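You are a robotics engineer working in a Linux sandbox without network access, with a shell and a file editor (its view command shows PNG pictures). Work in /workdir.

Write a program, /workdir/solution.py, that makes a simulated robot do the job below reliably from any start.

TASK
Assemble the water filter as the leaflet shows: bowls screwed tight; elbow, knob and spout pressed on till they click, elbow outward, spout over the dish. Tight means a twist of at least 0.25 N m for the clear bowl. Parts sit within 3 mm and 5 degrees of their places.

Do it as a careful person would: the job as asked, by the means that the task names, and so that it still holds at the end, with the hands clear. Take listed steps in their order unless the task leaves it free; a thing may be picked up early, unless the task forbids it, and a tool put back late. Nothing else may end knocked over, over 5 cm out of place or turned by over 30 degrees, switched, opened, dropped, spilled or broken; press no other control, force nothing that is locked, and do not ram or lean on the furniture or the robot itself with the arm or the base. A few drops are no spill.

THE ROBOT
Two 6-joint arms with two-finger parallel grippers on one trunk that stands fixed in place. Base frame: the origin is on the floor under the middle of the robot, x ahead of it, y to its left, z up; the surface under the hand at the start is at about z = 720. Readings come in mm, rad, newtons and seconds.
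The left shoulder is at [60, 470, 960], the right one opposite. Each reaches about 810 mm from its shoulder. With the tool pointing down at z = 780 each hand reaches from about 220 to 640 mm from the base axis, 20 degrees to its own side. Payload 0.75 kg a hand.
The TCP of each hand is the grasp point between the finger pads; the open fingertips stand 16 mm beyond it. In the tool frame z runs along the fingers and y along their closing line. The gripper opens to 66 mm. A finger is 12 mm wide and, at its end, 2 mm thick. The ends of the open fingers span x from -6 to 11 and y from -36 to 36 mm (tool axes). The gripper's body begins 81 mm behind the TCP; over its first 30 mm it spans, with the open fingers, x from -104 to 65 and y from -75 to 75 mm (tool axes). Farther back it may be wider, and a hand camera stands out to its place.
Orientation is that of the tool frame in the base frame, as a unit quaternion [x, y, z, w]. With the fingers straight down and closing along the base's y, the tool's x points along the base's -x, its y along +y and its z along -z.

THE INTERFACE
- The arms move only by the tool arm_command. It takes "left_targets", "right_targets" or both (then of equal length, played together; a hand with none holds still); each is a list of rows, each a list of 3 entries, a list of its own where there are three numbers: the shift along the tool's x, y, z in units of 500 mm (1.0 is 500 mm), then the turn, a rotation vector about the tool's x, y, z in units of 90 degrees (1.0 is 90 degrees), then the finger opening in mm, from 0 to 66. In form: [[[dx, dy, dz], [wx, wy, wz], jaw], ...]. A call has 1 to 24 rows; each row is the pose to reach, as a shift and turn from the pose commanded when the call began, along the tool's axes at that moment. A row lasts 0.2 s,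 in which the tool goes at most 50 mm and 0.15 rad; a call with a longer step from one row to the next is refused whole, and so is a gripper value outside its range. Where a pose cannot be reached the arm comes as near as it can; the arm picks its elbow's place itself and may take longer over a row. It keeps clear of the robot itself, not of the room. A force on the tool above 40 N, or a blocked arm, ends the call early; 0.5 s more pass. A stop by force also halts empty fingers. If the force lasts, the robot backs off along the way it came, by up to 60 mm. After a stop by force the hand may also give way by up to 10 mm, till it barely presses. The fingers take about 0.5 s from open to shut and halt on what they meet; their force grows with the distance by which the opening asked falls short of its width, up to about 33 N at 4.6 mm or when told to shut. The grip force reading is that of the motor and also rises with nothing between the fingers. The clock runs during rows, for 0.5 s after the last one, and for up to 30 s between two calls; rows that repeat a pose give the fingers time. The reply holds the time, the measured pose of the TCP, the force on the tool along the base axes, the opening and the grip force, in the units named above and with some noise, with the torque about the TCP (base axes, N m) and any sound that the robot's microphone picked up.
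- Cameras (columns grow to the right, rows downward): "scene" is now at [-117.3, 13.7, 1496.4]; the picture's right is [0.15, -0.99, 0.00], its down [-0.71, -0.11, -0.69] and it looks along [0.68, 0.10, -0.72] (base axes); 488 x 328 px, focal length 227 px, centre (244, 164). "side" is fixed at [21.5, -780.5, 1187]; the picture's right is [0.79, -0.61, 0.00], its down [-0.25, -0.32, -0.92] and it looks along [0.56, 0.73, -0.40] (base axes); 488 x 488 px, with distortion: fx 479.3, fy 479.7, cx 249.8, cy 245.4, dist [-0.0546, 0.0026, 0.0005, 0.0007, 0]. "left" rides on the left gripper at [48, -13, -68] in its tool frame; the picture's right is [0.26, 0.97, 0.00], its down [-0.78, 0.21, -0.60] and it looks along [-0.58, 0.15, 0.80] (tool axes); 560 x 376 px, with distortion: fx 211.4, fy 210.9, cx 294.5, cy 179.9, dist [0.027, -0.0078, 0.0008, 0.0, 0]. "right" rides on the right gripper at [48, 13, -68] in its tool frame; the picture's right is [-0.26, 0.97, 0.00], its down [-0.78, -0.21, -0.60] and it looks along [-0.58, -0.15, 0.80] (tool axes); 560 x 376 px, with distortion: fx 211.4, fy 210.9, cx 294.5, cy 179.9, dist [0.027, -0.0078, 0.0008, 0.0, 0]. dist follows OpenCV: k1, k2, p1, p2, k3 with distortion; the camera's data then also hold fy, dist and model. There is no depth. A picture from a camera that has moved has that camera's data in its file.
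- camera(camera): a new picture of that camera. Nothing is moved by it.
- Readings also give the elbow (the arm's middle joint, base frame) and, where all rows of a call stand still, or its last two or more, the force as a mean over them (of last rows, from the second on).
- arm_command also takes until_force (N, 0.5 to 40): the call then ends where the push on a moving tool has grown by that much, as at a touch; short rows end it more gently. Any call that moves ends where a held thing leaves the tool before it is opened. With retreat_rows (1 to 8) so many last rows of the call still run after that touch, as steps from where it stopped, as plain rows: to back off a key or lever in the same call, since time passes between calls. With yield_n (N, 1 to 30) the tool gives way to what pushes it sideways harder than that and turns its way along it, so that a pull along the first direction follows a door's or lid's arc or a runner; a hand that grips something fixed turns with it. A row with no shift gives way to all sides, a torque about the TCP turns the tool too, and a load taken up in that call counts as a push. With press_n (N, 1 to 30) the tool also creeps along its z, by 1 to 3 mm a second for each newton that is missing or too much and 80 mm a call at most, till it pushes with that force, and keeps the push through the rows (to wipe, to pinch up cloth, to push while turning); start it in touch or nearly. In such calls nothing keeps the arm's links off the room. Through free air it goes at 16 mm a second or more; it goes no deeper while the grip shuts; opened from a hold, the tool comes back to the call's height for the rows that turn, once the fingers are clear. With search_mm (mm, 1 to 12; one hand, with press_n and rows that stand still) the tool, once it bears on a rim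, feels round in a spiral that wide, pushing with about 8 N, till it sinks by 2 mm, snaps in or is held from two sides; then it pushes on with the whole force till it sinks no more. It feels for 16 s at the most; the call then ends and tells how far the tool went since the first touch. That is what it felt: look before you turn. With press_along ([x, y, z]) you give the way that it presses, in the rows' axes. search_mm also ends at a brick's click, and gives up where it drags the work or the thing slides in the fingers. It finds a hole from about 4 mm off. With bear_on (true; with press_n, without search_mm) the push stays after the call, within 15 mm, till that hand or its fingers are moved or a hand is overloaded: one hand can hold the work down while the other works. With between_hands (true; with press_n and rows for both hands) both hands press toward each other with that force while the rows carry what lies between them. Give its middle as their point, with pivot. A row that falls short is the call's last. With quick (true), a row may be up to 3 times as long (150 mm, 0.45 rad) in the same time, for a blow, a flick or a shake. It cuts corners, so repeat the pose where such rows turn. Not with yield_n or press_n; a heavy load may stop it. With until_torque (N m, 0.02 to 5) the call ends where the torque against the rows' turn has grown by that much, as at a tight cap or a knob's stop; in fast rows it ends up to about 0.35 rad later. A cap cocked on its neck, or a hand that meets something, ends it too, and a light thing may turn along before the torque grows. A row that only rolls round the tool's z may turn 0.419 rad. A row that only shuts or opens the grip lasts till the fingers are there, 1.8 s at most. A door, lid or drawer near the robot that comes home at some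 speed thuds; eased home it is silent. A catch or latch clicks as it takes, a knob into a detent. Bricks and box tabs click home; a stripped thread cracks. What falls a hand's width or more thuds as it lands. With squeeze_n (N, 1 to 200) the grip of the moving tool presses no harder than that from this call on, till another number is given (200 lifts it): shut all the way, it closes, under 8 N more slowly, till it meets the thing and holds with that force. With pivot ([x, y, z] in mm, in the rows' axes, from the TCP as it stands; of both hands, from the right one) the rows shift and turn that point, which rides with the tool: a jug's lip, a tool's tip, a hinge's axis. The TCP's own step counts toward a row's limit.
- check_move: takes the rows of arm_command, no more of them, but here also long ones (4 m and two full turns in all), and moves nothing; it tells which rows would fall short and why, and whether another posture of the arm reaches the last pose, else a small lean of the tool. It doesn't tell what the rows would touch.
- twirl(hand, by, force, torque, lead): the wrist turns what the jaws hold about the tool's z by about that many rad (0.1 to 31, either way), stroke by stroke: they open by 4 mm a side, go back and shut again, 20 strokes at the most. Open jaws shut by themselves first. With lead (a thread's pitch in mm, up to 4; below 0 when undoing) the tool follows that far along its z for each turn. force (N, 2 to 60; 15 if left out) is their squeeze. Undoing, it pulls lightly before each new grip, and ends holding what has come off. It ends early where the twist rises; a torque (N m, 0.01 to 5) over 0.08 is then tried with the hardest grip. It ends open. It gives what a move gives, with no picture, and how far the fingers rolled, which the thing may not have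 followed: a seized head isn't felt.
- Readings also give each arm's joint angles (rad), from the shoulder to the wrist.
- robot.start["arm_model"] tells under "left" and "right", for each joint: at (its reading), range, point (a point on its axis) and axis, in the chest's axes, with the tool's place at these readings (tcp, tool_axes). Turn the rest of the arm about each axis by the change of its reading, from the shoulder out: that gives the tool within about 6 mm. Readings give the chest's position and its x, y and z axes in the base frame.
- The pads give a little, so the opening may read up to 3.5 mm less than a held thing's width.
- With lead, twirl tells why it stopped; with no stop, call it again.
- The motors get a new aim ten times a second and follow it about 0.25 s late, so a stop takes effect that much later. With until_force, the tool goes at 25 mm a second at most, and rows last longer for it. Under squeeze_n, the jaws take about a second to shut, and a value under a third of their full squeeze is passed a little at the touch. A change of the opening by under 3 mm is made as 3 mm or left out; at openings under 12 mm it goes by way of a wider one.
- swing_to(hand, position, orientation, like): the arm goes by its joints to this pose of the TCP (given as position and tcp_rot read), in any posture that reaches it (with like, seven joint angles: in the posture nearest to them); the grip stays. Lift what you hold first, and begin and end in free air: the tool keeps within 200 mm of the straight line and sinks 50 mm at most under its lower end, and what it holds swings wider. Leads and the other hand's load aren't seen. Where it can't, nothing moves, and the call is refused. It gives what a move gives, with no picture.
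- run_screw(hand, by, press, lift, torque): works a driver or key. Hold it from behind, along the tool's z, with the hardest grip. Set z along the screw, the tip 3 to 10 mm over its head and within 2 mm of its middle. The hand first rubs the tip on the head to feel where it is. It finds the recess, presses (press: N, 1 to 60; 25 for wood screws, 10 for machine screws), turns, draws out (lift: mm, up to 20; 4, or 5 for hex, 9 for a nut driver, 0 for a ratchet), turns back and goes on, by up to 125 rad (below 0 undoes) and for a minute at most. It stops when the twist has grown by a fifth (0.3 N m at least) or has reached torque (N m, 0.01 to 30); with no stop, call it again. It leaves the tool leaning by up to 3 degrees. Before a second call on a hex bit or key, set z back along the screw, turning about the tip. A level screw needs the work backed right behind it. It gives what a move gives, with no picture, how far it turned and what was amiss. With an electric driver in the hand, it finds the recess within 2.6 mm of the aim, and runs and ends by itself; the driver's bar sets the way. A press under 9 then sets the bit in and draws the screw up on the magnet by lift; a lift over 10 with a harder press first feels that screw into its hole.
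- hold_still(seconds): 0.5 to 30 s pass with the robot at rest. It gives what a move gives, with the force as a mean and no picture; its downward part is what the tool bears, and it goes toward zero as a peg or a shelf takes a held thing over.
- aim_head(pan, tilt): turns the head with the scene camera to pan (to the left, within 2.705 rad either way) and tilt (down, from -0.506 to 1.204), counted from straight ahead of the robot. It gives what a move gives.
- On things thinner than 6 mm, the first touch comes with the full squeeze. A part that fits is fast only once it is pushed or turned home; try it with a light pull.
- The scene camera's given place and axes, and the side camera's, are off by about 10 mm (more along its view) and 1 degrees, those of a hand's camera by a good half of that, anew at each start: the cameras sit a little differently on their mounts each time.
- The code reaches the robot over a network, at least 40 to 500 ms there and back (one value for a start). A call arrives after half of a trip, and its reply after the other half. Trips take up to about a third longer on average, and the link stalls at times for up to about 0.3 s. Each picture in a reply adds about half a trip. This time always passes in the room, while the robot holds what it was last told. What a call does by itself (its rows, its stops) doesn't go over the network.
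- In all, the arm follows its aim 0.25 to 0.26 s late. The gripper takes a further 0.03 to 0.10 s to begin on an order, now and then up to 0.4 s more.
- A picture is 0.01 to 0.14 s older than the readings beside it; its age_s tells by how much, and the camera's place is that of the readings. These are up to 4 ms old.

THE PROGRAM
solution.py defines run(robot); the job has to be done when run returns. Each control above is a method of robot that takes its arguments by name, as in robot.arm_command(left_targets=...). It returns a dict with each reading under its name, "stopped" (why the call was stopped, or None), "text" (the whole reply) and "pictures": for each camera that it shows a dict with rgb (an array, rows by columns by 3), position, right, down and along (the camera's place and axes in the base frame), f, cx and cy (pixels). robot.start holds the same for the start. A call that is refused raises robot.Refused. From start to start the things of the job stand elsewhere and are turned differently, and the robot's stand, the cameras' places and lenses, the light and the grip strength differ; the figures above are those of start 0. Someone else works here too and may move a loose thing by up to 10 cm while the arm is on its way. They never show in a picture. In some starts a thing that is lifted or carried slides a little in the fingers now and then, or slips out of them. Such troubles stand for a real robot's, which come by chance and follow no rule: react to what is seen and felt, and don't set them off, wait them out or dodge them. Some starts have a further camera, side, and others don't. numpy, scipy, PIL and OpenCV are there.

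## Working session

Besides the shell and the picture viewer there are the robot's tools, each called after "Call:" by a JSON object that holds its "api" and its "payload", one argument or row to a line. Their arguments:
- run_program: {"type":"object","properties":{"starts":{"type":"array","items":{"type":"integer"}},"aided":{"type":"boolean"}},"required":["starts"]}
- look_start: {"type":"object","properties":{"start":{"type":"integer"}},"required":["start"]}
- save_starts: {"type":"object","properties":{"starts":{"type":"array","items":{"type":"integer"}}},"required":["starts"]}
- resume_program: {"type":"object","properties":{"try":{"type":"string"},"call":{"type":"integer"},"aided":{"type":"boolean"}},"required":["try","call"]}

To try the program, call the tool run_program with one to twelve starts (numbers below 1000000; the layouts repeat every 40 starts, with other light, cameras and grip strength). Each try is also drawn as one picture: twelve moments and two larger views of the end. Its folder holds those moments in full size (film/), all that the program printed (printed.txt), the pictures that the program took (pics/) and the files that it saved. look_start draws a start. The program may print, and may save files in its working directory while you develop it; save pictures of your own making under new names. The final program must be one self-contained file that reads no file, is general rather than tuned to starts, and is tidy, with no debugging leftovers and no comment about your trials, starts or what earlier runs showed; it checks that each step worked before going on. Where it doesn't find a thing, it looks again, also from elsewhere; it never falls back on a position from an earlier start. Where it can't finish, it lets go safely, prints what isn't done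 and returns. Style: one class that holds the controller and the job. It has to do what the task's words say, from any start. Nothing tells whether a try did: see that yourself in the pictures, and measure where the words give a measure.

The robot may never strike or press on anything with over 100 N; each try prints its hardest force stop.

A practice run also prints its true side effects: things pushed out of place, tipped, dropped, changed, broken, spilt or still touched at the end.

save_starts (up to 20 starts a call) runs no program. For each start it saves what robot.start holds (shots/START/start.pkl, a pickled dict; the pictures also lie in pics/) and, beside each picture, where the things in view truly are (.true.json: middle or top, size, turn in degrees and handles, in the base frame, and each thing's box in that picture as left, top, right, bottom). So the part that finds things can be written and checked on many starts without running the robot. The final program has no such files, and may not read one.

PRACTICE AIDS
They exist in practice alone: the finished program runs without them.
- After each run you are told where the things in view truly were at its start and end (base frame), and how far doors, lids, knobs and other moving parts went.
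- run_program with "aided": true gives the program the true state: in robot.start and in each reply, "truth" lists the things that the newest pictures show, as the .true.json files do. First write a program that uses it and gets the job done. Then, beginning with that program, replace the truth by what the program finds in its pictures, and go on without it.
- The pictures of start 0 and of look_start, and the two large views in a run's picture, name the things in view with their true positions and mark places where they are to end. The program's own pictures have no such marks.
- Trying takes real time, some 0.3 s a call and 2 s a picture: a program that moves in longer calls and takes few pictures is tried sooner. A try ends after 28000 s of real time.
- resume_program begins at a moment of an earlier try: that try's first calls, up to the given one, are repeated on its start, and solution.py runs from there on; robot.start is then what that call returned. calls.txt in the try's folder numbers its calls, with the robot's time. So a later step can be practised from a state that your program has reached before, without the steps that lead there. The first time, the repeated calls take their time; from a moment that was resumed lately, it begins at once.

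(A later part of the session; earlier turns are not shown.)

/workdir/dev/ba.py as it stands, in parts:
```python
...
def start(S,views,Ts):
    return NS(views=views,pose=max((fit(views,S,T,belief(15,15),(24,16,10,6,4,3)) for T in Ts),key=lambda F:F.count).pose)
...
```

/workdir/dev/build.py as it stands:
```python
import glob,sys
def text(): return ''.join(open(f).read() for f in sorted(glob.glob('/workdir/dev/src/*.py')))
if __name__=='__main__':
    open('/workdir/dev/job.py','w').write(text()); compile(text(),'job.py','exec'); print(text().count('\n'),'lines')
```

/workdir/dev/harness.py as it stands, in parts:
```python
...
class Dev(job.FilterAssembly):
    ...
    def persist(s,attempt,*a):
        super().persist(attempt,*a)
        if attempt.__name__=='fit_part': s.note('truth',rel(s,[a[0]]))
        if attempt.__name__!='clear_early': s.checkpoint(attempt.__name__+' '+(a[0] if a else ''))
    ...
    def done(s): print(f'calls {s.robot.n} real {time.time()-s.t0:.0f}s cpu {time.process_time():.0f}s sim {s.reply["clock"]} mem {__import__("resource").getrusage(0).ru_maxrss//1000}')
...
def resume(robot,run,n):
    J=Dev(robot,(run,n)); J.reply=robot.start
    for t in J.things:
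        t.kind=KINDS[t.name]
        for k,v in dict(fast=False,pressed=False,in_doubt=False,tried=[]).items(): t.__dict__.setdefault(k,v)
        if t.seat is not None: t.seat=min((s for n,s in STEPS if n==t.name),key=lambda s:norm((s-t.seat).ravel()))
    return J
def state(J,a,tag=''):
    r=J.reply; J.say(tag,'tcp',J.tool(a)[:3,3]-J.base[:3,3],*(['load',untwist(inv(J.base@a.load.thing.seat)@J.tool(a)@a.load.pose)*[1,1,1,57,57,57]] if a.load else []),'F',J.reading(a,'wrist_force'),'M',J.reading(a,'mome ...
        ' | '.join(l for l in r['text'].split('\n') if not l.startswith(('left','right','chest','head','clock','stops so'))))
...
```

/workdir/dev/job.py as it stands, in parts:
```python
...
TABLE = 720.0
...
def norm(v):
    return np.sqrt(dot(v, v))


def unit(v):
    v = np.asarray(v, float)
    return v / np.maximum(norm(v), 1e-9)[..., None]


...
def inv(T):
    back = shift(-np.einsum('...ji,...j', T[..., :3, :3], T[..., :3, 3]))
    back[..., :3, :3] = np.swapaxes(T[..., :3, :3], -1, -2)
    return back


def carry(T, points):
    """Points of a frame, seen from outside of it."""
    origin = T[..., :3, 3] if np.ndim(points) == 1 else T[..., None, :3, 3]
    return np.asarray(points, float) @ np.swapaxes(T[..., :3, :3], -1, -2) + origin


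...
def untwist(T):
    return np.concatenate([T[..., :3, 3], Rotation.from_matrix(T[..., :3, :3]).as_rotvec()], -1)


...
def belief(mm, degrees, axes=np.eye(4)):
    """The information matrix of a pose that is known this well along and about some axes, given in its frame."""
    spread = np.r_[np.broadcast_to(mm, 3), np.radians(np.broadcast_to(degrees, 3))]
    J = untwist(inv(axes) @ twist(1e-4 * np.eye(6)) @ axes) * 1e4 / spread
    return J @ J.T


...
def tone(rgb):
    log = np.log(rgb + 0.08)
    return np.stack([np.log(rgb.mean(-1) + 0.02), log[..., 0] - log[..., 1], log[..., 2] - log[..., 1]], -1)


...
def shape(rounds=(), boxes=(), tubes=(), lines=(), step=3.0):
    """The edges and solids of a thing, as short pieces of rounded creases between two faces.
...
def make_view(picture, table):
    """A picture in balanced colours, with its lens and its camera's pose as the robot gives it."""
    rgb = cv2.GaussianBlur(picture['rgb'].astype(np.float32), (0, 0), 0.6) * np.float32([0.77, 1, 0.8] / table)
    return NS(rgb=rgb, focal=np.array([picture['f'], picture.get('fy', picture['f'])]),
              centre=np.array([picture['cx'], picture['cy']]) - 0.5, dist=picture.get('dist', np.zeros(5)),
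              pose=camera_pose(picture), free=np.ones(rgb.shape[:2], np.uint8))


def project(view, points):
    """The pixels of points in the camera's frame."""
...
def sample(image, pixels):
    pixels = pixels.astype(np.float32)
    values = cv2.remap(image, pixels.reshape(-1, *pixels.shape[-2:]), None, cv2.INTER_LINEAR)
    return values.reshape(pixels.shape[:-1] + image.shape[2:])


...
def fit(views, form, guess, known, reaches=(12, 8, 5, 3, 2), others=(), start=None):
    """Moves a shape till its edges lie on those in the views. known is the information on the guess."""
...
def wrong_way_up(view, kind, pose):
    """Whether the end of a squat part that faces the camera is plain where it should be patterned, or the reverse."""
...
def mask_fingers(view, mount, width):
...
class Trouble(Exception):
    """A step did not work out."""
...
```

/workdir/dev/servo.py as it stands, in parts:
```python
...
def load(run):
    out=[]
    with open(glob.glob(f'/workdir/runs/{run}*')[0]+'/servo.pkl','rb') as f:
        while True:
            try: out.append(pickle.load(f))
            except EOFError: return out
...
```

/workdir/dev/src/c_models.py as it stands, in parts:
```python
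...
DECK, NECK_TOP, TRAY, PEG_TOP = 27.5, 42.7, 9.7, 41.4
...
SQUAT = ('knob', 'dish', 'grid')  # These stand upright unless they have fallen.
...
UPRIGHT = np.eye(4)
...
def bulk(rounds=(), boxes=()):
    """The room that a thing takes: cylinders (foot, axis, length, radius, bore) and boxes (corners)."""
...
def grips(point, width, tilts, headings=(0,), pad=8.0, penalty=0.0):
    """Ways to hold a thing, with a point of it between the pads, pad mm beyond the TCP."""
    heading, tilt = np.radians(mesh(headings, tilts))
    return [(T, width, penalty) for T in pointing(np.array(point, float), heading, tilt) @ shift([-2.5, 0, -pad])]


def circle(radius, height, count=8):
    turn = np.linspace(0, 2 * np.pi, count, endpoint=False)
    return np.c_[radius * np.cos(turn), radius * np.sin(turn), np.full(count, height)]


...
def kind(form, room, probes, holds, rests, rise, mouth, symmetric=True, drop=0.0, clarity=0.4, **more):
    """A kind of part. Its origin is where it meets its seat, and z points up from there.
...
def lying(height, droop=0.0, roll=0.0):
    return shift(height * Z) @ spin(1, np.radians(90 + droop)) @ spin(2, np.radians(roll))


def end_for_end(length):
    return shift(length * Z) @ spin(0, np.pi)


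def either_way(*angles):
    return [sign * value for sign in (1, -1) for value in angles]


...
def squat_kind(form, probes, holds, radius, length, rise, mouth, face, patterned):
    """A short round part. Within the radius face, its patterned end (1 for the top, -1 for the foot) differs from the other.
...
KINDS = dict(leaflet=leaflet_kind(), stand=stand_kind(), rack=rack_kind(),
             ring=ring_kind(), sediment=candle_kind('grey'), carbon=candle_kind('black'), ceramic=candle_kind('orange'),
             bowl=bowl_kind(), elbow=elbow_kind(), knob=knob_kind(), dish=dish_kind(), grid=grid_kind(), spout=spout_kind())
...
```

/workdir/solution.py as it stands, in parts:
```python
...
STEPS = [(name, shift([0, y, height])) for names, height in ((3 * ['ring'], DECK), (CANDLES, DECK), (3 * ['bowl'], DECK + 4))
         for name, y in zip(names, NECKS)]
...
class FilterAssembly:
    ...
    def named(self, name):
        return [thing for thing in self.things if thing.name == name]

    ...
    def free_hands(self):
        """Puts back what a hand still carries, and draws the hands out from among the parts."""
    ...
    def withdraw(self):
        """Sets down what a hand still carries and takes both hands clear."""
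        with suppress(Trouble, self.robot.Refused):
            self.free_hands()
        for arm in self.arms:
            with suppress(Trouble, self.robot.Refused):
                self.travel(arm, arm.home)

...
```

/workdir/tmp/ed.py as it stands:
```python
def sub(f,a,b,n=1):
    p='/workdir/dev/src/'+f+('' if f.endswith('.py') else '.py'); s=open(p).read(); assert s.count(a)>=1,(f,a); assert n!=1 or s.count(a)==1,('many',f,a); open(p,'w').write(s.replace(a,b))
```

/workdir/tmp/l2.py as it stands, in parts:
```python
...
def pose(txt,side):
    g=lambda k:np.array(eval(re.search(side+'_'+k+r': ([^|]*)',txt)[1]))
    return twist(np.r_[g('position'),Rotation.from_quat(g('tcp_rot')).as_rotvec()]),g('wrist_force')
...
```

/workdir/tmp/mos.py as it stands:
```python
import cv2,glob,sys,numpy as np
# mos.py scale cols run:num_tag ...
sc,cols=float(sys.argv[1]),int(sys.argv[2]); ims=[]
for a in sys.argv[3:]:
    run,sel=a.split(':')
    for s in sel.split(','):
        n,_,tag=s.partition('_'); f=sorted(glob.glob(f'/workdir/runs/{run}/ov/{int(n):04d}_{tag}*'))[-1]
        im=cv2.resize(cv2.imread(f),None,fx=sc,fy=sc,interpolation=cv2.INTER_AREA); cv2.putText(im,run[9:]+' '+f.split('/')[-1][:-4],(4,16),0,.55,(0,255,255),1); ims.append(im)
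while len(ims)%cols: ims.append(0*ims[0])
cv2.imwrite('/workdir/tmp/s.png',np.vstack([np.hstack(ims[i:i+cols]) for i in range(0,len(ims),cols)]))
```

View /workdir/tmp/s.png

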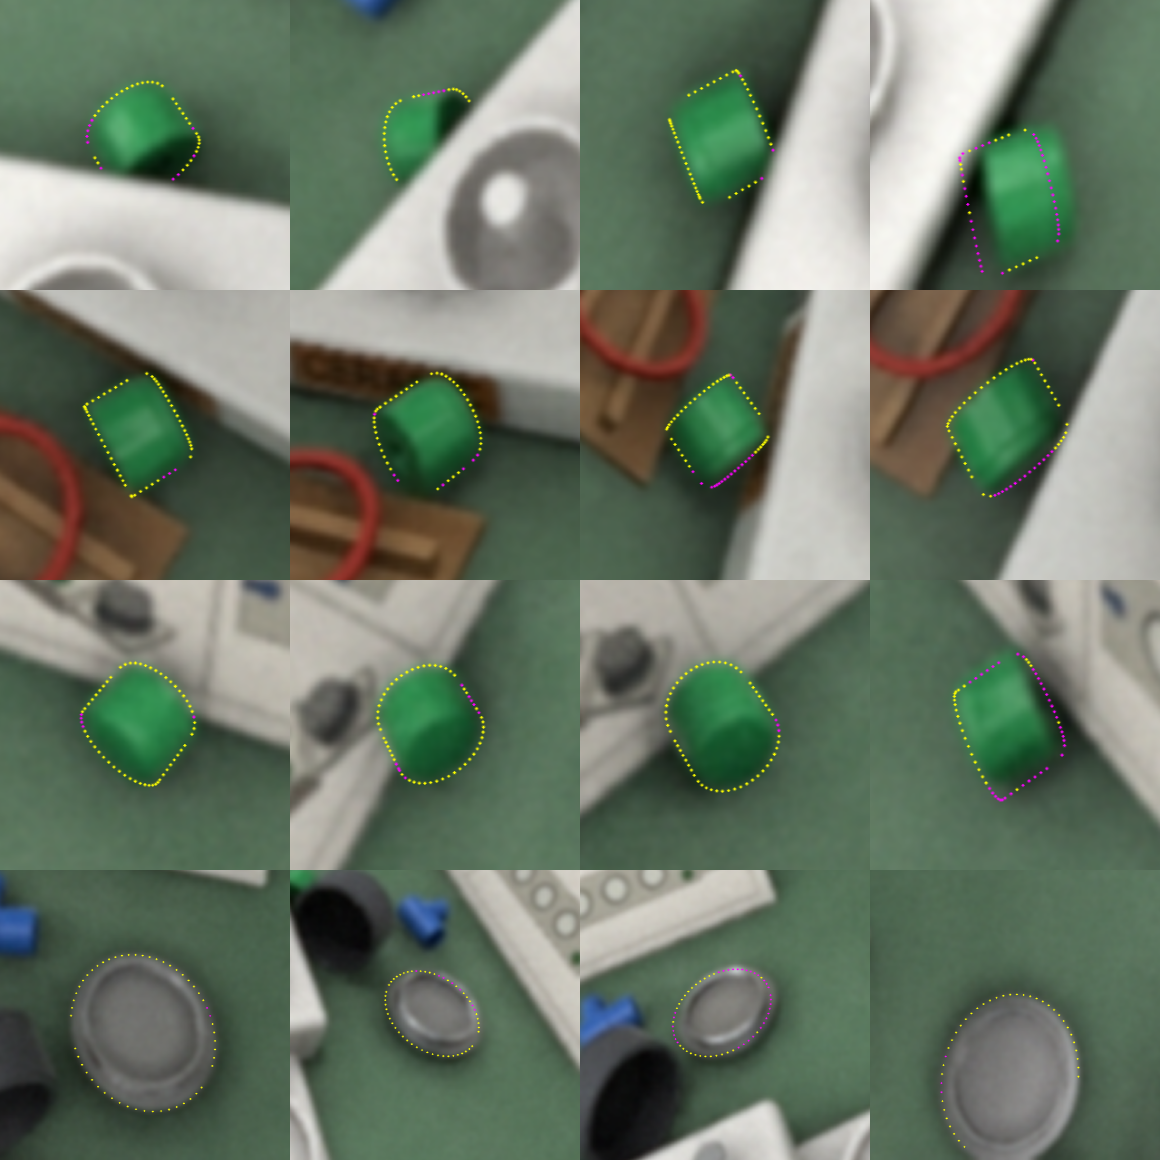

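```bash
cd /workdir && cd tmp && cat > e15.py <<'EOF'
from ed import sub
sub('c_models','''def squat_kind(form, probes, holds, radius, length, rise, mouth, face, patterned):
    """A short round part. Within the radius face, its patterned end (1 for the top, -1 for the foot) differs from the other.

    If it has fallen upside down, it is stood on its edge and taken anew.
    """
    holds += grips((0, 0, 7), 2 * radius, either_way(*range(115, 150, 5)), pad=12, penalty=1)
    return kind(form, bulk([((0, 0, 0), Z, length, radius, 0)]), probes, holds, [UPRIGHT, lying(radius, -4), end_for_end(length)],
                rise, mouth, flip=end_for_end(length), face=face, patterned=patterned)
''','''def squat_kind(form, probes, holds, radius, ends, mark, rise, mouth):
    """A short round part. If it has fallen upside down, it is stood on its edge and taken anew.

    Its two ends lie at these heights. mark tells which of them is not plain, and within what radius.
    """
    holds += grips((0, 0, 7), 2 * radius, either_way(*range(115, 150, 5)), pad=12, penalty=1)
    return kind(form, bulk([((0, 0, 0), Z, ends[1], radius, 0)]), probes, holds, [UPRIGHT, lying(radius, -4)], rise, mouth,
                flip=end_for_end(sum(ends)), ends=ends, mark=mark)
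''')
sub('c_models',"14, 21, 28, 14, 7, -1)","14, (0, 21), (0, 7), 28, 14)")
sub('c_models',"28, 24, 22, 6, 26, 1)","28, (0, 24), (1, 26), 22, 6)")
sub('c_models',"28, 14, 22, 5, 16, 1)","28, (5, 14), (1, 16), 22, 5)")
sub('b_vis','''    """Whether the end of a squat part that faces the camera is plain where it should be patterned, or the reverse."""
    facing = unit(carry(inv(pose), view.pose[:3, 3]) - kind.middle)[2]
    disc = np.concatenate([circle(share * kind.face, kind.flip[2, 3] * (facing > 0), 24) for share in np.linspace(0.2, 1, 5)])
''','''    """Whether the end of a squat part that faces the camera is plain where it should be marked, or the reverse."""
    facing, (marked, radius) = unit(carry(inv(pose), view.pose[:3, 3]) - kind.middle)[2], kind.mark
    disc = np.concatenate([circle(share * radius, kind.ends[int(facing > 0)], 24) for share in np.linspace(0.2, 1, 5)])
''')
sub('b_vis',"(dark < 0.72 * light) != (facing * kind.patterned > 0)","(dark < 0.72 * light) != ((facing > 0) == marked)")
sub('g_handle','''            thing.pose = result.pose
            if back:
''','''            thing.pose = result.pose
            if thing.name in SQUAT and len(thing.tried) > 1 and not back and wrong_way_up(view, thing.kind, thing.pose):
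                thing.pose, thing.in_doubt = thing.pose @ thing.kind.flip, False
                raise Trouble(f'the {thing.name} lies the other way round')
            if back:
''')
EOF
python3 e15.py; cd ..; python3 dev/build.py; cat > tmp/nk.py <<'EOF'
import sys,glob; sys.path.insert(0,'/workdir/dev')
from harness import *
def notes(run):
    with open(f'{run}/notes.pkl','rb') as f:
        while True:
            try: yield pickle.load(f)
            except EOFError: return
def view_of(d):
    V=make_view(dict(d['cam'],rgb=cv2.imdecode(d['png'],1)),d['table']); V.pose=d['pose']; V.tool=d['tool']; mask_fingers(V,d['mount'],d['width']); return V
def ratio(view,kind,pose):
    facing,(marked,radius)=unit(carry(inv(pose),view.pose[:3,3])-kind.middle)[2],kind.mark
    disc=np.concatenate([circle(s*radius,kind.ends[int(facing>0)],24) for s in np.linspace(0.2,1,5)])
    px=project(view,carry(inv(view.pose)@pose,disc)); sh=sample(view.rgb,px)[sample(view.free,px)>0].mean(-1)
    return (np.divide(*np.percentile(sh,(8,88))) if len(sh) else np.nan),facing,len(sh)
if __name__=='__main__':
  out={}
  for run in sorted(glob.glob('/workdir/runs/05[68]_*')+glob.glob('/workdir/runs/063_*')):
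    if not os.path.exists(run+'/notes.pkl'): continue
    for d in notes(run):
        w=d['words']
        if w[0] in('close','held','inspect') and w[1] in SQUAT and w[2]>0.4:
            V=view_of(d); k=KINDS[w[1]]; g=d['fit']
            known=belief((3,3,1.5),(1.5,1.5,3)) if w[0]!='inspect' else belief((1,1,4),(1.5,1.5,10))
            r=fit([V],k.form,g,known,(6,3,2)); e=untwist(inv(g)@r.pose)
            out.setdefault((w[1],w[0]),[]).append([w[2],r.share,w[3],r.count,norm(e[:2]),e[2],np.degrees(norm(e[3:5])),*ratio(V,k,r.pose)])
  for key,A in sorted(out.items()):
    print(key,len(A),'oldshare share oldcount count dxy dz tilt ratio facing n'); print(np.nanpercentile(A,[0,5,50,95,100],axis=0))
EOF
python3 tmp/nk.py
```

```text
2138 lines
('dish', 'close') 98 oldshare share oldcount count dxy dz tilt ratio facing n
[[  0.5    0.57  53.    60.     0.01  -1.56   0.02   0.12   0.59 120.  ]
 [  0.7    0.7   81.7   88.     0.03  -0.34   0.06   0.21   0.73 120.  ]
 [  0.85   0.85 108.   110.     0.1   -0.01   0.29   0.33   0.93 120.  ]
 [  0.95   0.95 123.45 124.15   0.53   1.24   0.58   0.4    0.98 120.  ]
 [  0.99   0.99 131.   131.     1.46   2.28   2.77   0.43   1.   120.  ]]
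('dish', 'held') 69 oldshare share oldcount count dxy dz tilt ratio facing n
[[  0.71   0.7   74.    73.     0.    -0.07   0.01   0.1    0.44 112.  ]
 [  0.75   0.75  77.8   77.     0.01  -0.03   0.01   0.16   0.67 113.  ]
 [  0.87   0.87  93.    94.     0.03  -0.     0.07   0.31   0.86 115.  ]
 [  0.97   0.97 105.   105.     0.09   0.03   0.27   0.39   0.95 116.  ]
 [  0.99   0.99 108.   108.     0.16   0.13   0.41   0.42   0.98 116.  ]]
('dish', 'inspect') 20 oldshare share oldcount count dxy dz tilt ratio facing n
[[  0.56   0.49  77.    63.     0.06  -0.2    0.09   0.23   0.56 120.  ]
 [  0.58   0.58  80.8   75.35   0.1   -0.05   0.12   0.24   0.78 120.  ]
 [  0.69   0.74 134.    95.5    0.26   0.82   0.4    0.38   0.93 120.  ]
 [  0.92   0.89 210.   108.25   0.87   2.99   1.52   0.43   0.96 120.  ]
 [  0.94   0.95 210.   113.     0.88   3.18   1.75   0.43   0.99 120.  ]]
('grid', 'close') 82 oldshare share oldcount count dxy dz tilt ratio facing n
[[  0.42   0.44  20.    24.     0.01  -2.94   0.01   0.23   0.42 120.  ]
 [  0.91   0.91  47.    47.     0.02  -1.38   0.04   0.3    0.5  120.  ]
 [  1.     1.    53.    53.     0.07   0.01   0.27   0.38   0.93 120.  ]
 [  1.     1.    59.    59.     0.21   0.16   0.61   0.56   0.99 120.  ]
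 [  1.     1.    59.    59.     0.74   0.32   0.89   0.75   1.   120.  ]]
('grid', 'held') 60 oldshare share oldcount count dxy dz tilt ratio facing n
[[  0.76   0.71  26.    26.     0.    -0.48   0.01   0.19   0.33 120.  ]
 [  0.82   0.76  32.95  32.     0.01  -0.09   0.04   0.24   0.36 120.  ]
 [  0.93   0.93  40.    40.     0.04   0.01   0.14   0.33   0.89 120.  ]
 [  0.98   0.98  45.    45.     0.5    0.12   0.39   0.52   0.96 120.  ]
 [  1.     1.    47.    47.     1.15   0.27   0.6    0.66   1.   120.  ]]
('grid', 'inspect') 20 oldshare share oldcount count dxy dz tilt ratio facing n
[[  0.78   0.61  38.    33.     0.02  -0.51   0.01   0.31   0.53 120.  ]
 [  0.79   0.62  38.95  33.     0.02  -0.26   0.02   0.32   0.55 120.  ]
 [  0.84   0.76  94.    40.     0.12   0.08   0.11   0.48   0.93 120.  ]
 [  0.96   0.95 144.25  54.     0.34   1.06   0.22   0.69   0.98 120.  ]
 [  0.96   0.96 149.    54.     0.5    1.89   0.36   0.75   0.99 120.  ]]
('knob', 'close') 71 oldshare share oldcount count dxy dz tilt ratio facing n
[[  0.42   0.27  16.    16.     0.01  -1.85   0.01   0.41   0.59 120.  ]
 [  0.5    0.38  18.5   22.5    0.04  -1.42   0.02   0.81   0.7  120.  ]
 [  0.94   0.97  37.    57.     0.23  -0.37   0.21   0.94   0.9  120.  ]
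 [  1.     1.    61.    59.     0.65   1.24   0.67   0.97   0.99 120.  ]
 [  1.     1.    62.    60.     1.03   1.52   0.7    0.98   1.   120.  ]]
('knob', 'held') 61 oldshare share oldcount count dxy dz tilt ratio facing n
[[  0.56   0.5   21.    24.     0.02  -2.5    0.03   0.73   0.48 120.  ]
 [  0.82   0.83  22.    34.     0.04  -1.93   0.08   0.74   0.51 120.  ]
 [  0.92   0.93  34.    39.     0.21  -0.19   0.24   0.89   0.84 120.  ]
 [  0.98   0.97  41.    45.     0.82   1.53   0.52   0.93   0.97 120.  ]
 [  1.     1.    43.    51.     1.53   2.26   0.72   0.94   0.98 120.  ]]
('knob', 'inspect') 20 oldshare share oldcount count dxy dz tilt ratio facing n
[[  0.92   0.8   18.    47.     0.02  -1.16   0.03   0.83   0.62 120.  ]
 [  0.93   0.89  18.95  53.65   0.05  -1.02   0.03   0.85   0.83 120.  ]
 [  0.98   0.98  40.    58.5    0.19   1.31   0.11   0.96   0.92 120.  ]
 [  1.     1.    61.15  60.     0.31   2.99   0.26   0.97   0.99 120.  ]
 [  1.     1.    64.    60.     0.46   3.42   0.27   0.97   1.   120.  ]]
```

```bash
cd /workdir && cat > tmp/nk2.py <<'EOF'
from nk import *
D=[]
for run in sorted(glob.glob('/workdir/runs/05[68]_*')):
    for d in notes(run):
        w=d['words']
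        if w[0] in('close','held','inspect') and w[1]=='knob' and w[2]>0.6: D.append((w[0],view_of(d),d['fit'],d['base']))
def model(r0,r1,bev,bore,top=21):
    return shape([((0, 0, 0), Z, 15, r0, 0, 0.2, 'green', 'sf'), ((0, 0, 15), Z, top-15, r1, bore*(r1-.01), bev, 'green', 't')], step=2)
for p in [(14,13.8,3.3,0),(14,13.8,3.3,1),(14,13.8,4,1),(14,13.6,3.3,1),(14,13.8,2.6,1),(13.8,13.8,3.3,1),(13.8,13.6,3.3,1),(13.8,13.8,4,1)]:
    F=model(*p); o={}
    for tag,V,g,base in D:
        if tag=='held':
            r=fit([V],F,g,belief((3,3,3),(1.5,5,1.5)),(6,3,2)); o.setdefault(tag,[]).append([r.share,0,0]); continue
        z0=TABLE+(DECK if tag=='inspect' else 0)
        if abs(g[2,3]-z0)>6: continue
        r=fit([V],F,g,belief((3,3,10),(1,1,10)),(6,3,2,2))
        f=unit(carry(inv(g),V.pose[:3,3]))[2]
        o.setdefault(tag+('steep' if f>.9 else 'obl'),[]).append([r.share,r.pose[2,3]-z0])
    print(p,' | '.join(f"{k} n{len(v)} sh{np.mean(v,0)[0]:.3f} z{np.mean(v,0)[1]:.1f}±{np.std(v,0)[1]:.1f}" for k,v in sorted(o.items())))
print('grid ratios')
for run in sorted(glob.glob('/workdir/runs/05[68]_*')+glob.glob('/workdir/runs/063_*')):
    if os.path.exists(run+'/notes.pkl'):
      for d in notes(run):
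        w=d['words']
        if w[0]=='close' and w[1] in('grid','knob') and w[2]>0.4:
            V=view_of(d); r=ratio(V,KINDS[w[1]],d['fit'])
            if (r[0]>0.52 if w[1]=='grid' else r[0]<0.85): print(run[-12:],d['n'],w[1],round(w[2],2),np.round(r,2),norm((V.pose-d['fit'])[:3,3]).round())
EOF
cd tmp && python3 nk2.py
```

```text
(14, 13.8, 3.3, 0) closeobl n18 sh0.952 z-0.5±1.2 | closesteep n25 sh0.930 z-0.6±1.2 | held n48 sh0.899 z0.0±0.0 | inspectobl n6 sh0.970 z-0.7±0.6 | inspectsteep n14 sh0.932 z0.9±1.4
(14, 13.8, 3.3, 1) closeobl n18 sh0.953 z-1.5±1.0 | closesteep n25 sh0.957 z-2.3±1.0 | held n48 sh0.913 z0.0±0.0 | inspectobl n6 sh0.983 z-1.2±0.4 | inspectsteep n14 sh0.974 z-0.4±0.8
(14, 13.8, 4, 1) closeobl n18 sh0.949 z-0.7±1.1 | closesteep n25 sh0.953 z-1.5±1.1 | held n48 sh0.919 z0.0±0.0 | inspectobl n6 sh0.975 z-0.2±0.4 | inspectsteep n14 sh0.972 z0.4±0.7
(14, 13.6, 3.3, 1) closeobl n18 sh0.961 z-1.0±1.1 | closesteep n25 sh0.961 z-1.5±0.9 | held n48 sh0.908 z0.0±0.0 | inspectobl n6 sh0.978 z-0.5±0.4 | inspectsteep n14 sh0.972 z0.6±1.1
(14, 13.8, 2.6, 1) closeobl n18 sh0.952 z-2.3±1.0 | closesteep n25 sh0.962 z-3.1±0.9 | held n48 sh0.905 z0.0±0.0 | inspectobl n6 sh0.980 z-2.1±0.4 | inspectsteep n14 sh0.972 z-1.3±0.8
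(13.8, 13.8, 3.3, 1) closeobl n18 sh0.944 z-1.1±1.1 | closesteep n25 sh0.946 z-1.8±1.3 | held n48 sh0.909 z0.0±0.0 | inspectobl n6 sh0.980 z-0.6±0.4 | inspectsteep n14 sh0.970 z0.2±0.6
(13.8, 13.6, 3.3, 1) closeobl n18 sh0.958 z-0.6±1.2 | closesteep n25 sh0.954 z-1.0±1.3 | held n48 sh0.905 z0.0±0.0 | inspectobl n6 sh0.983 z0.1±0.4 | inspectsteep n14 sh0.970 z1.2±0.9
(13.8, 13.8, 4, 1) closeobl n18 sh0.947 z-0.3±1.1 | closesteep n25 sh0.945 z-1.0±1.4 | held n48 sh0.921 z0.0±0.0 | inspectobl n6 sh0.986 z0.4±0.4 | inspectsteep n14 sh0.969 z1.0±0.6
grid ratios
056_start195 644 knob 0.98 [  0.83   0.94 120.  ] 144.0
056_start285 897 grid 0.88 [  0.62   0.53 120.  ] 145.0
056_start285 899 grid 0.91 [  0.56   0.46 120.  ] 115.0
058_start302 707 grid 1.0 [  0.58   0.93 120.  ] 158.0
058_start302 709 grid 1.0 [  0.52   0.9  120.  ] 131.0
063_start240 134 knob 0.74 [  0.75   0.76 120.  ] 123.0
063_start240 292 grid 1.0 [  0.53   0.95 120.  ] 153.0
063_start245 126 knob 0.58 [  0.43   0.84 120.  ] 165.0
063_start245 128 knob 0.49 [  0.42   0.82 120.  ] 134.0
063_start245 161 knob 0.53 [  0.84   0.99 120.  ] 137.0
063_start248 246 grid 0.89 [  0.75   0.93 120.  ] 161.0
063_start248 248 grid 0.93 [  0.71   0.89 120.  ] 135.0
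063_start264 97 knob 0.92 [  0.82   0.94 120.  ] 122.0
063_start275 97 knob 0.95 [  0.81   0.92 120.  ] 129.0
```

```bash
cd /workdir && cd tmp && python3 -c "
from ed import sub
sub('c_models','13.8, 13.79, 3.3,','13.8, 13.79, 4,')" && cd .. && python3 dev/build.py && cat > tmp/flip_stub.py <<'EOF'
import sys,re,glob; sys.path.insert(0,'/workdir/dev')
from harness import *
@guarded
def run(robot):
    k=re.search(r'start(\d+)',os.getcwd()).group(1); run=f'063_start{k}'
    n=[int(re.search(r'state(\d+)',f).group(1)) for f in glob.glob(f'/workdir/runs/{run}/state*.pkl') if abs(pickle.load(open(f,'rb'))['reply']['clock']-robot.start['clock'])<1.5][0]
    J=resume(robot,run,n); flipped=[name for m,name in re.findall(r'#(\d+) checkpoint flipped (\w+)',open(f'/workdir/runs/{run}/log.txt').read()) if int(m)<=n]
    for name in flipped:
        t=J.named(name)[0]; t.in_doubt=True; t.seat=None
    for name in ('knob','dish','grid')[:1 if flipped==['knob'] else 3]:
        try: J.persist(J.fit_part,name,dict(STEPS)[name]); print('DONE',name)
        except Trouble as e: print('GAVE UP',name,e); J.free_hands()
    J.withdraw(); J.done()
EOF
cp tmp/flip_stub.py solution.py
```

```text
2138 lines
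```

Call:
{"api": "resume_program", "payload": {
  "try": "063_start251",
  "call": 276,
  "aided": true
}}

```text
start 251: the program ran to its end; ended at 848 s after 258 calls; force stops 0; side effects: none; picture: runs/069_start251/film.png
truly, at the start (base frame, mm): red seal ring middle [361.0, 35.0, 734.0], turned -90.0 degrees; sediment candle middle [407.0, 380.0, 767.0], turned -99.0 degrees; red seal ring middle [364.0, -59.0, 734.0], turned -92.0 degrees; carbon candle middle [391.0, 293.0, 767.0], turned 98.0 degrees; red seal ring middle [364.0, -147.0, 734.0], turned -90.0 degrees; ceramic candle middle [309.0, 144.0, 767.0], turned 161.0 degrees; drip dish middle [380.0, -330.0, 732.0], turned 176.0 degrees; drip grid middle [463.0, -385.0, 727.0], turned -159.0 degrees; clear bowl middle [457.0, 195.0, 748.0], turned 149.0 degrees; clear bowl middle [569.0, 376.0, 748.0], turned -9.0 degrees; clear bowl middle [621.0, 122.0, 748.0], turned 79.0 degrees; blue inlet elbow middle [630.0, -159.0, 729.0], turned -172.0 degrees; green knob middle [597.0, -283.0, 730.0], turned -65.0 degrees; chrome spout middle [572.0, -485.0, 733.0], turned -171.0 degrees; filter base middle [475.0, -98.0, 746.0], turned -90.0 degrees
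truly, at the end (base frame, mm): red seal ring middle [361.0, 35.0, 734.0], turned -90.0 degrees; sediment candle middle [407.0, 380.0, 767.0], turned -99.0 degrees; red seal ring middle [364.0, -59.0, 734.0], turned -92.0 degrees; carbon candle middle [391.0, 293.0, 767.0], turned 98.0 degrees; red seal ring middle [364.0, -147.0, 734.0], turned -90.0 degrees; ceramic candle middle [309.0, 144.0, 767.0], turned 161.0 degrees; drip dish middle [475.0, -283.0, 743.0], turned -152.0 degrees; drip grid middle [475.0, -283.0, 762.0], turned 22.0 degrees; clear bowl middle [457.0, 195.0, 748.0], turned 149.0 degrees; clear bowl middle [569.0, 376.0, 748.0], turned -9.0 degrees; clear bowl middle [621.0, 122.0, 748.0], turned 79.0 degrees; blue inlet elbow middle [631.0, -159.0, 729.0], turned -172.0 degrees; green knob middle [447.0, -212.0, 759.0], turned -157.0 degrees; chrome spout middle [572.0, -485.0, 733.0], turned -171.0 degrees
Mishap: the knob is not where it was.
DONE knob
DONE dish
Mishap: the grid lies the other way round.
Mishap: the grid is not where it was.
DONE grid
calls 534 real 275s cpu 66s sim 847.8 mem 150
```

```bash
cd /workdir && grep -a -v "settled\|base \|weak" runs/069_start251/log.txt | cut -c1-170
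```

```text
#291 found knob 0.77 0.46 [537.7 -131.4 722.4 0.02 -0.02 0.00]
#299 found dish 0.76 0.65 [556.6 -168.7 749.6 1.82 0.64 -1.83]
#307 found grid 1.11 0.82 [593.9 -226.2 717.0 -0.03 -0.08 0.00]
#307 move dish right 5.86 55.83 40.00 56 False
#309 close dish 0.78 76 [2.54 -0.77 -7.2 -1.14 0.80 0.00]
#311 close dish 0.75 69 [0.06 -0.04 -1.32 -0.44 -1.01 0.00]
#314 gripped [54.5] [33.3]
#316 held dish 0.92 83 [0.24 -0.02 1.29 0.15 -0.77 -0.02] [54.5]
#319 held dish 0.89 79 [-0.38 0.08 0.72 0.22 0.65 -0.04] [54.5]
#326 move knob right 1.32 10.95 10.00 28 True
#328 close knob 0.38 15 [-2.74 2.21 -0.04 -0.02 -0.02 -0.03]
#328 trouble the knob is not where it was
#345 found knob 1.00 0.73 [528.3 -137.1 734.5 -0.46 1.44 0.49]
#345 shove knob right 1.03 [536.7 -104.3 750.7] [14.9 -159.3 0.00]
#370 found knob 1.14 0.87 [534.2 -276.7 734.3 -0.23 1.57 0.23]
#370 move knob right 7.22 28.15 29.00 28 False
#372 close knob 0.80 47 [1.39 1.33 -0.43 0.70 0.15 0.02]
#374 close knob 0.95 56 [0.79 -0.57 1.86 0.30 0.14 0.00]
#378 gripped [26.7] [32.9]
#380 held knob 0.85 33 [1.04 -0.24 0.56 -0.35 -1.33 0.03] [26.7]
#382 held knob 0.88 35 [0.43 -0.11 0.18 0.01 -1.02 -0.03] [26.7]
#389 move knob right 1.49 36.00 50.00 28 True
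#391 close knob 0.78 47 [1.63 1.26 -0.78 -0.76 0.42 0.05]
#393 close knob 0.95 57 [1.93 0.35 -1.40 -0.48 0.87 0.02]
#396 gripped [25.4] [33.2]
#398 held knob 0.94 45 [-0.66 0.10 -0.40 0.56 2.09 -0.01] [25.4]
#401 held knob 0.94 45 [0.70 -0.27 -0.23 -0.39 -1.17 0.02] [25.4]
#406 lowered knob [0.14 -0.32 20.0 0.14 0.31 0.26] [0.20 -0.60 -2.00] None
#408 lowered knob [0.84 0.77 13.1 0.38 -0.05 0.49] [-4.7 -3.9 5.4] None
#409 lowered knob [1.67 0.57 1.08 0.77 -0.48 0.53] [-0.30 -0.10 0.90] stopped in row 7 (right hand): it sank and bears again, or is held from two sides; the commanded pos
#409 lowered knob [1.67 0.57 1.08 0.77 -0.48 0.53] [-0.30 -0.10 0.90] stopped in row 7 (right hand): it sank and bears again, or is held from two sides; the commanded pos
#410 push 10 [0.00 -0.30 10.2] [440.9 -208.4 771.3] False
#411 push 18 [-1.00 -2.20 20.0] [441.0 -208.6 770.2] True
#416 inspect knob 0.98 58 [-0.38 -0.17 0.15 -0.47 -0.52 -0.05]
#416 checkpoint fit_part knob
#416 move dish right 1.13 0.00 0.00 56 True
#418 close dish 0.84 107 [-2.91 0.83 -0.30 0.44 0.08 -4.9]
#420 close dish 0.85 111 [1.05 -0.01 -2.05 0.15 0.11 0.01]
#423 gripped [53.2] [32.7]
#425 held dish 0.94 103 [2.50 -0.03 0.25 -0.26 -1.47 -0.01] [53.2]
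#427 held dish 0.75 82 [0.42 -0.17 -0.31 -0.29 -0.61 -0.03] [53.0]
#430 lowered dish [0.37 0.08 13.6 0.23 0.13 -0.21] [-0.20 -0.20 0.90] None
#432 lowered dish [0.35 0.57 0.04 0.38 -0.32 -0.24] [-1.30 -0.20 9.3] None
#432 lowered dish [0.35 0.57 0.04 0.38 -0.32 -0.24] [-1.30 -0.20 9.3] None
#432 lowered dish [0.35 0.57 0.04 0.38 -0.32 -0.24] [-1.30 -0.20 9.3] None
#442 inspect dish 0.55 164 [1.17 0.12 -4.3 -0.26 -0.49 -0.89]
#442 checkpoint fit_part dish
#442 move grid right 1.09 14.73 10.00 56 True
#444 close grid 0.71 39 [-1.41 1.41 -0.19 0.97 0.34 7.3]
#446 close grid 0.95 54 [2.45 -1.08 -2.66 0.84 1.83 0.07]
#446 trouble the grid lies the other way round
#456 move grid right 8.93 50.94 44.00 56 False
#458 close grid 0.59 34 [-0.01 3.5 -1.47 2.06 1.22 -3.7]
#460 close grid 0.59 35 [-0.54 0.49 -1.02 1.32 0.78 -0.17]
#466 gripped [53.8] [33.3]
#468 held grid 0.79 31 [0.02 -0.08 -0.13 -0.45 -0.01 -0.00] [53.8]
#471 held grid 0.76 29 [-0.09 0.43 0.10 -0.24 -1.20 0.02] [53.8]
#478 move grid right 1.34 46.00 40.00 56 True
#481 close grid 0.09 5 [0.50 0.60 6.4 0.42 -0.05 -0.03]
#481 trouble the grid is not where it was
#499 found grid 1.18 0.87 [346.9 -320.3 714.6 0.01 0.02 -0.00]
#499 move grid right 1.19 11.43 10.00 56 True
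#501 close grid 1.00 59 [1.48 1.00 -0.21 -0.09 -0.06 -3.4]
#503 close grid 0.98 58 [0.10 -0.39 -0.82 -0.14 -0.46 -0.01]
#508 gripped [54.0] [33.1]
#510 held grid 0.82 37 [0.36 -0.26 -0.34 -0.64 -0.83 0.00] [54.0]
#512 held grid 0.80 35 [0.11 -0.05 -0.09 0.00 -0.02 -0.00] [54.0]
#515 lowered grid [-0.37 -0.03 12.2 0.34 -0.01 -0.10] [-0.30 -0.80 1.30] None
#517 lowered grid [0.10 0.28 0.65 0.45 -0.07 -0.39] [-3.1 -1.20 7.5] None
#517 lowered grid [0.10 0.28 0.65 0.45 -0.07 -0.39] [-3.1 -1.20 7.5] None
#517 lowered grid [0.10 0.28 0.65 0.45 -0.07 -0.39] [-3.1 -1.20 7.5] None
#527 inspect grid 0.63 105 [-0.05 -0.01 -0.24 0.12 -0.59 0.02]
#527 checkpoint fit_part grid
```

```bash
cd /workdir && python3 tmp/mos.py 0.4 3 069_start251:446,460,468,471,481,501,503,510,527 && grep -a "^#47[1-8]" runs/069_start251/calls_dev.txt | cut -c1-100 ; cd tmp; cat > r1.py <<'EOF'
from nk import *
for d in notes('/workdir/runs/'+sys.argv[1]):
    w=d['words']
    if w[0] in('close','held','inspect') and w[1] in SQUAT:
        V=view_of(d); tr=[(t['centre'][2],t['tilt']) for t in d['truth'] if w[1] in t['name']]
        print(d['n'],w[0],w[1],round(w[2],2),np.round(ratio(V,KINDS[w[1]],d['fit']),2),tr)
EOF
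python3 r1.py 069_start251
```

```text
#472 arm_command {'right_targets': 1} :: clock: 751.5 | left_position: [356.2, 514.8, 1028.0] | left
#473 arm_command {'right_targets': 6} :: clock: 753.2 | left_position: [356.2, 514.8, 1028.0] | left
#474 arm_command {'right_targets': 1} :: clock: 754.0 | left_position: [356.2, 514.8, 1028.0] | left
#475 arm_command {'right_targets': 7, 'press_n': 4, 'press_along': [-0.67, -0.0, 0.74]} :: clock: 75
#476 arm_command {'right_targets': 1} :: clock: 756.9 | left_position: [356.2, 514.8, 1028.0] | left
#477 arm_command {'right_targets': 6} :: clock: 758.7 | left_position: [356.2, 514.8, 1028.0] | left
#478 swing_to {'hand': 'right', 'position': [404.73, -398.12, 806.73], 'orientation': [0.46, 0.81, 0
309 close dish 0.78 [  0.17   0.92 120.  ] [(748.0, 90)]
311 close dish 0.75 [  0.11   0.96 120.  ] [(748.0, 90)]
316 held dish 0.92 [  0.18   0.97 115.  ] [(786.0, 89)]
319 held dish 0.89 [  0.23   0.97 115.  ] [(774.0, 2)]
328 close knob 0.38 [  0.8   0.9 120. ] [(733.0, 88)]
372 close knob 0.8 [  0.47  -0.68 120.  ] [(733.0, 88)]
374 close knob 0.95 [  0.41  -0.75 120.  ] [(733.0, 88)]
380 held knob 0.85 [  0.18  -0.78 120.  ] [(774.0, 88)]
382 held knob 0.88 [  0.24  -0.77 120.  ] [(776.0, 84)]
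391 close knob 0.78 [  0.92   0.4  120.  ] [(733.0, 88)]
393 close knob 0.95 [  0.92   0.33 120.  ] [(733.0, 88)]
398 held knob 0.94 [  0.75   0.22 120.  ] [(772.0, 88)]
401 held knob 0.94 [  0.81   0.24 120.  ] [(786.0, 1)]
416 inspect knob 0.98 [  0.88   0.43 120.  ] [(759.0, 0)]
418 close dish 0.84 [  0.35   0.96 120.  ] [(732.0, 0)]
420 close dish 0.85 [  0.29   0.92 120.  ] [(732.0, 0)]
425 held dish 0.94 [  0.25   0.89 114.  ] [(772.0, 0)]
427 held dish 0.75 [  0.25   0.89 114.  ] [(765.0, 1)]
442 inspect dish 0.55 [  0.43   0.93 120.  ] [(743.0, 0)]
444 close grid 0.71 [  0.77   0.89 120.  ] [(727.0, 180)]
446 close grid 0.95 [  0.79   0.82 120.  ] [(727.0, 180)]
458 close grid 0.59 [  0.6   -0.42 120.  ] [(727.0, 180)]
460 close grid 0.59 [  0.37  -0.33 120.  ] [(727.0, 180)]
468 held grid 0.79 [  0.24  -0.21 120.  ] [(765.0, 180)]
471 held grid 0.76 [  0.23  -0.19 120.  ] [(785.0, 82)]
481 close grid 0.09 [  0.9    0.53 120.  ] [(727.0, 180)]
501 close grid 1.0 [  0.57   0.99 120.  ] [(727.0, 180)]
503 close grid 0.98 [  0.55   0.97 120.  ] [(727.0, 180)]
510 held grid 0.82 [  0.58   0.95 120.  ] [(767.0, 180)]
512 held grid 0.8 [  0.73   0.95 120.  ] [(784.0, 179)]
527 inspect grid 0.63 [  0.86   0.94 120.  ] [(762.0, 180)]
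```

View /workdir/tmp/s.png

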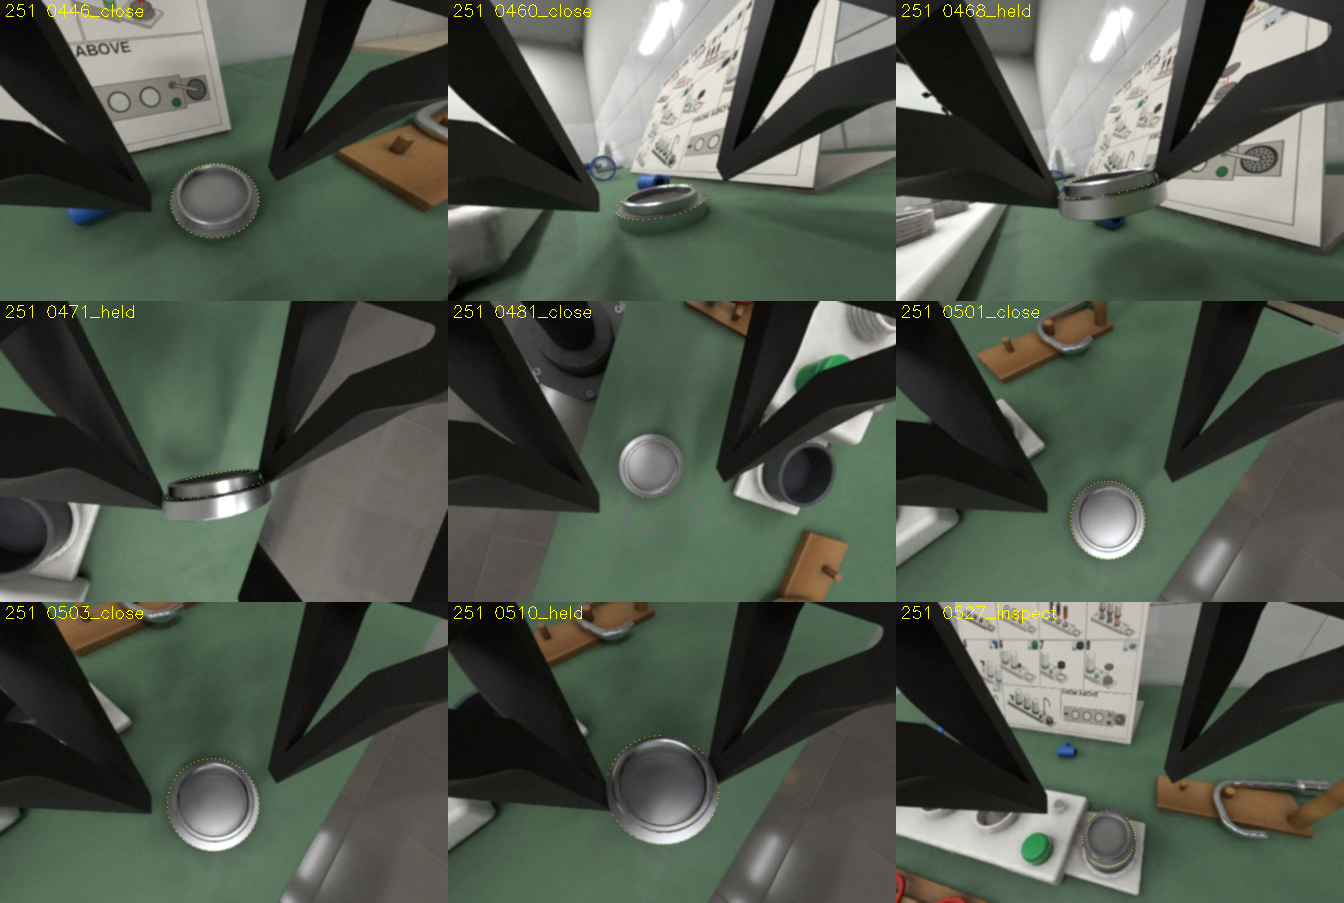

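```bash
cd /workdir/tmp && cat > nk3.py <<'EOF'
from nk import *
def stat(view,kind,pose,radius):
    facing=unit(carry(inv(pose),view.pose[:3,3])-kind.middle)[2]
    disc=np.array([circle(s*radius,kind.ends[int(facing>0)],24) for s in np.linspace(0.2,1,5)])
    px=project(view,carry(inv(view.pose)@pose,disc)); sh=np.log(sample(view.rgb,px).mean(-1)+0.02); fr=sample(view.free,px).all(0)
    st=np.abs(np.diff(sh,axis=0)).max(0)[fr]
    return (np.median(st) if len(st) else np.nan),facing,len(st)
out={}
for run in sorted(glob.glob('/workdir/runs/05[68]_*')+glob.glob('/workdir/runs/06[3-9]_*')+glob.glob('/workdir/runs/07*')):
    if not os.path.exists(run+'/notes.pkl'): continue
    for d in notes(run):
        w=d['words']
        if w[0] in('close',) and w[1] in SQUAT and w[2]>0.55:
            tr=[t['tilt'] for t in d['truth'] if w[1] in t['name']]
            if not tr: continue
            V=view_of(d); k=KINDS[w[1]]
            s=[stat(V,k,d['fit'],r) for r in dict(knob=(7,8),dish=(26,27),grid=(13,16))[w[1]]]
            if tr[0]<30: out.setdefault(w[1],[]).append([s[0][0],s[1][0],s[0][1],s[0][2]])
            else: print(run[-12:],d['n'],w[1],tr,np.round([s[0][0],s[1][0],s[0][1],s[0][2]],2))
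for key,A in sorted(out.items()):
    print(key,len(A)); print(np.nanpercentile(A,[0,2,5,50,95,98,100],axis=0).T)
EOF
python3 nk3.py
```

```text
069_start251 309 dish [90] [ 1.32  1.63  0.92 24.  ]
069_start251 311 dish [90] [ 1.39  1.74  0.96 24.  ]
069_start251 372 knob [88] [ 0.38  0.4  -0.68 24.  ]
069_start251 374 knob [88] [ 0.53  0.47 -0.75 24.  ]
069_start251 391 knob [88] [ 0.03  0.04  0.4  24.  ]
069_start251 393 knob [88] [ 0.03  0.04  0.33 24.  ]
069_start251 444 grid [180] [ 0.04  0.14  0.89 24.  ]
069_start251 446 grid [180] [ 0.04  0.13  0.82 24.  ]
069_start251 458 grid [180] [ 0.12  0.21 -0.42 24.  ]
069_start251 460 grid [180] [ 0.3   0.36 -0.33 24.  ]
069_start251 501 grid [180] [ 0.06  0.08  0.99 24.  ]
069_start251 503 grid [180] [ 0.08  0.09  0.97 24.  ]
dish 98
[[ 0.75  0.78  0.79  0.89  1.18  1.3   1.41]
 [ 0.73  0.77  0.78  0.88  1.18  1.23  1.34]
 [ 0.59  0.66  0.73  0.94  0.98  0.99  0.99]
 [24.   24.   24.   24.   24.   24.   24.  ]]
grid 80
[[ 0.04  0.21  0.34  0.48  0.68  0.7   0.89]
 [ 0.11  0.23  0.32  0.48  0.74  0.78  0.87]
 [ 0.42  0.44  0.5   0.93  0.99  0.99  1.  ]
 [24.   24.   24.   24.   24.   24.   24.  ]]
knob 65
[[ 0.01  0.01  0.01  0.02  0.05  0.05  0.07]
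 [ 0.01  0.01  0.01  0.03  0.04  0.05  0.08]
 [ 0.59  0.62  0.67  0.89  0.98  1.    1.  ]
 [24.   24.   24.   24.   24.   24.   24.  ]]
```

```bash
cd /workdir/tmp && sed -i "s/w\[0\] in('close',) and w\[1\] in SQUAT and w\[2\]>0.55/w[0] in('inspect',) and w[1] in SQUAT/" nk3.py && python3 nk3.py && cat > e16.py <<'EOF'
from ed import sub
sub('b_vis','''    disc = np.concatenate([circle(share * radius, kind.ends[int(facing > 0)], 24) for share in np.linspace(0.2, 1, 5)])
    pixels = project(view, carry(inv(view.pose) @ pose, disc))
    shades = sample(view.rgb, pixels)[sample(view.free, pixels) > 0].mean(-1)
    if abs(facing) < 0.35 or len(shades) < 60:
        return False
    dark, light = np.percentile(shades, (8, 88))
    return (dark < 0.72 * light) != ((facing > 0) == marked)
''','''    disc = [circle(share * radius, kind.ends[int(facing > 0)], 24) for share in np.linspace(0.2, 1, 5)]
    pixels = project(view, carry(inv(view.pose) @ pose, disc))
    steps = np.abs(np.diff(tone(sample(view.rgb, pixels))[..., 0], axis=0)).max(0)[sample(view.free, pixels).all(0)]
    return abs(facing) > 0.45 and len(steps) > 11 and (np.median(steps) > 0.16) != ((facing > 0) == marked)
''')
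sub('c_models','''def squat_kind(form, probes, holds, radius, ends, mark, rise, mouth):
    """A short round part. If it has fallen upside down, it is stood on its edge and taken anew.
''','''def squat_kind(form, probes, holds, radius, ends, mark, rise, mouth, lean=0):
    """A short round part. If it has fallen upside down, it is stood on its edge and taken anew, or let tip over from a lean.
''')
sub('c_models',"lying(radius, -4)]","lying(radius, -lean)]")
sub('c_models',"(1, 16), 22, 5)","(1, 13), 22, 5, lean=11)")
EOF
python3 e16.py; cd ..; python3 dev/build.py
```

```text
069_start251 527 grid [180] [ 0.02  0.1   0.94 24.  ]
dish 21
[[ 0.65  0.66  0.67  0.84  1.02  1.02  1.02]
 [ 0.8   0.8   0.81  0.87  1.04  1.07  1.09]
 [ 0.56  0.65  0.79  0.94  0.96  0.98  0.99]
 [24.   24.   24.   24.   24.   24.   24.  ]]
grid 20
[[ 0.27  0.28  0.29  0.46  0.58  0.62  0.65]
 [ 0.21  0.23  0.28  0.45  0.61  0.64  0.65]
 [ 0.53  0.54  0.55  0.93  0.98  0.98  0.99]
 [24.   24.   24.   24.   24.   24.   24.  ]]
knob 21
[[ 0.01  0.01  0.01  0.02  0.03  0.03  0.03]
 [ 0.01  0.01  0.01  0.02  0.04  0.04  0.04]
 [ 0.43  0.51  0.62  0.91  0.99  0.99  1.  ]
 [24.   24.   24.   24.   24.   24.   24.  ]]
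2135 lines
```

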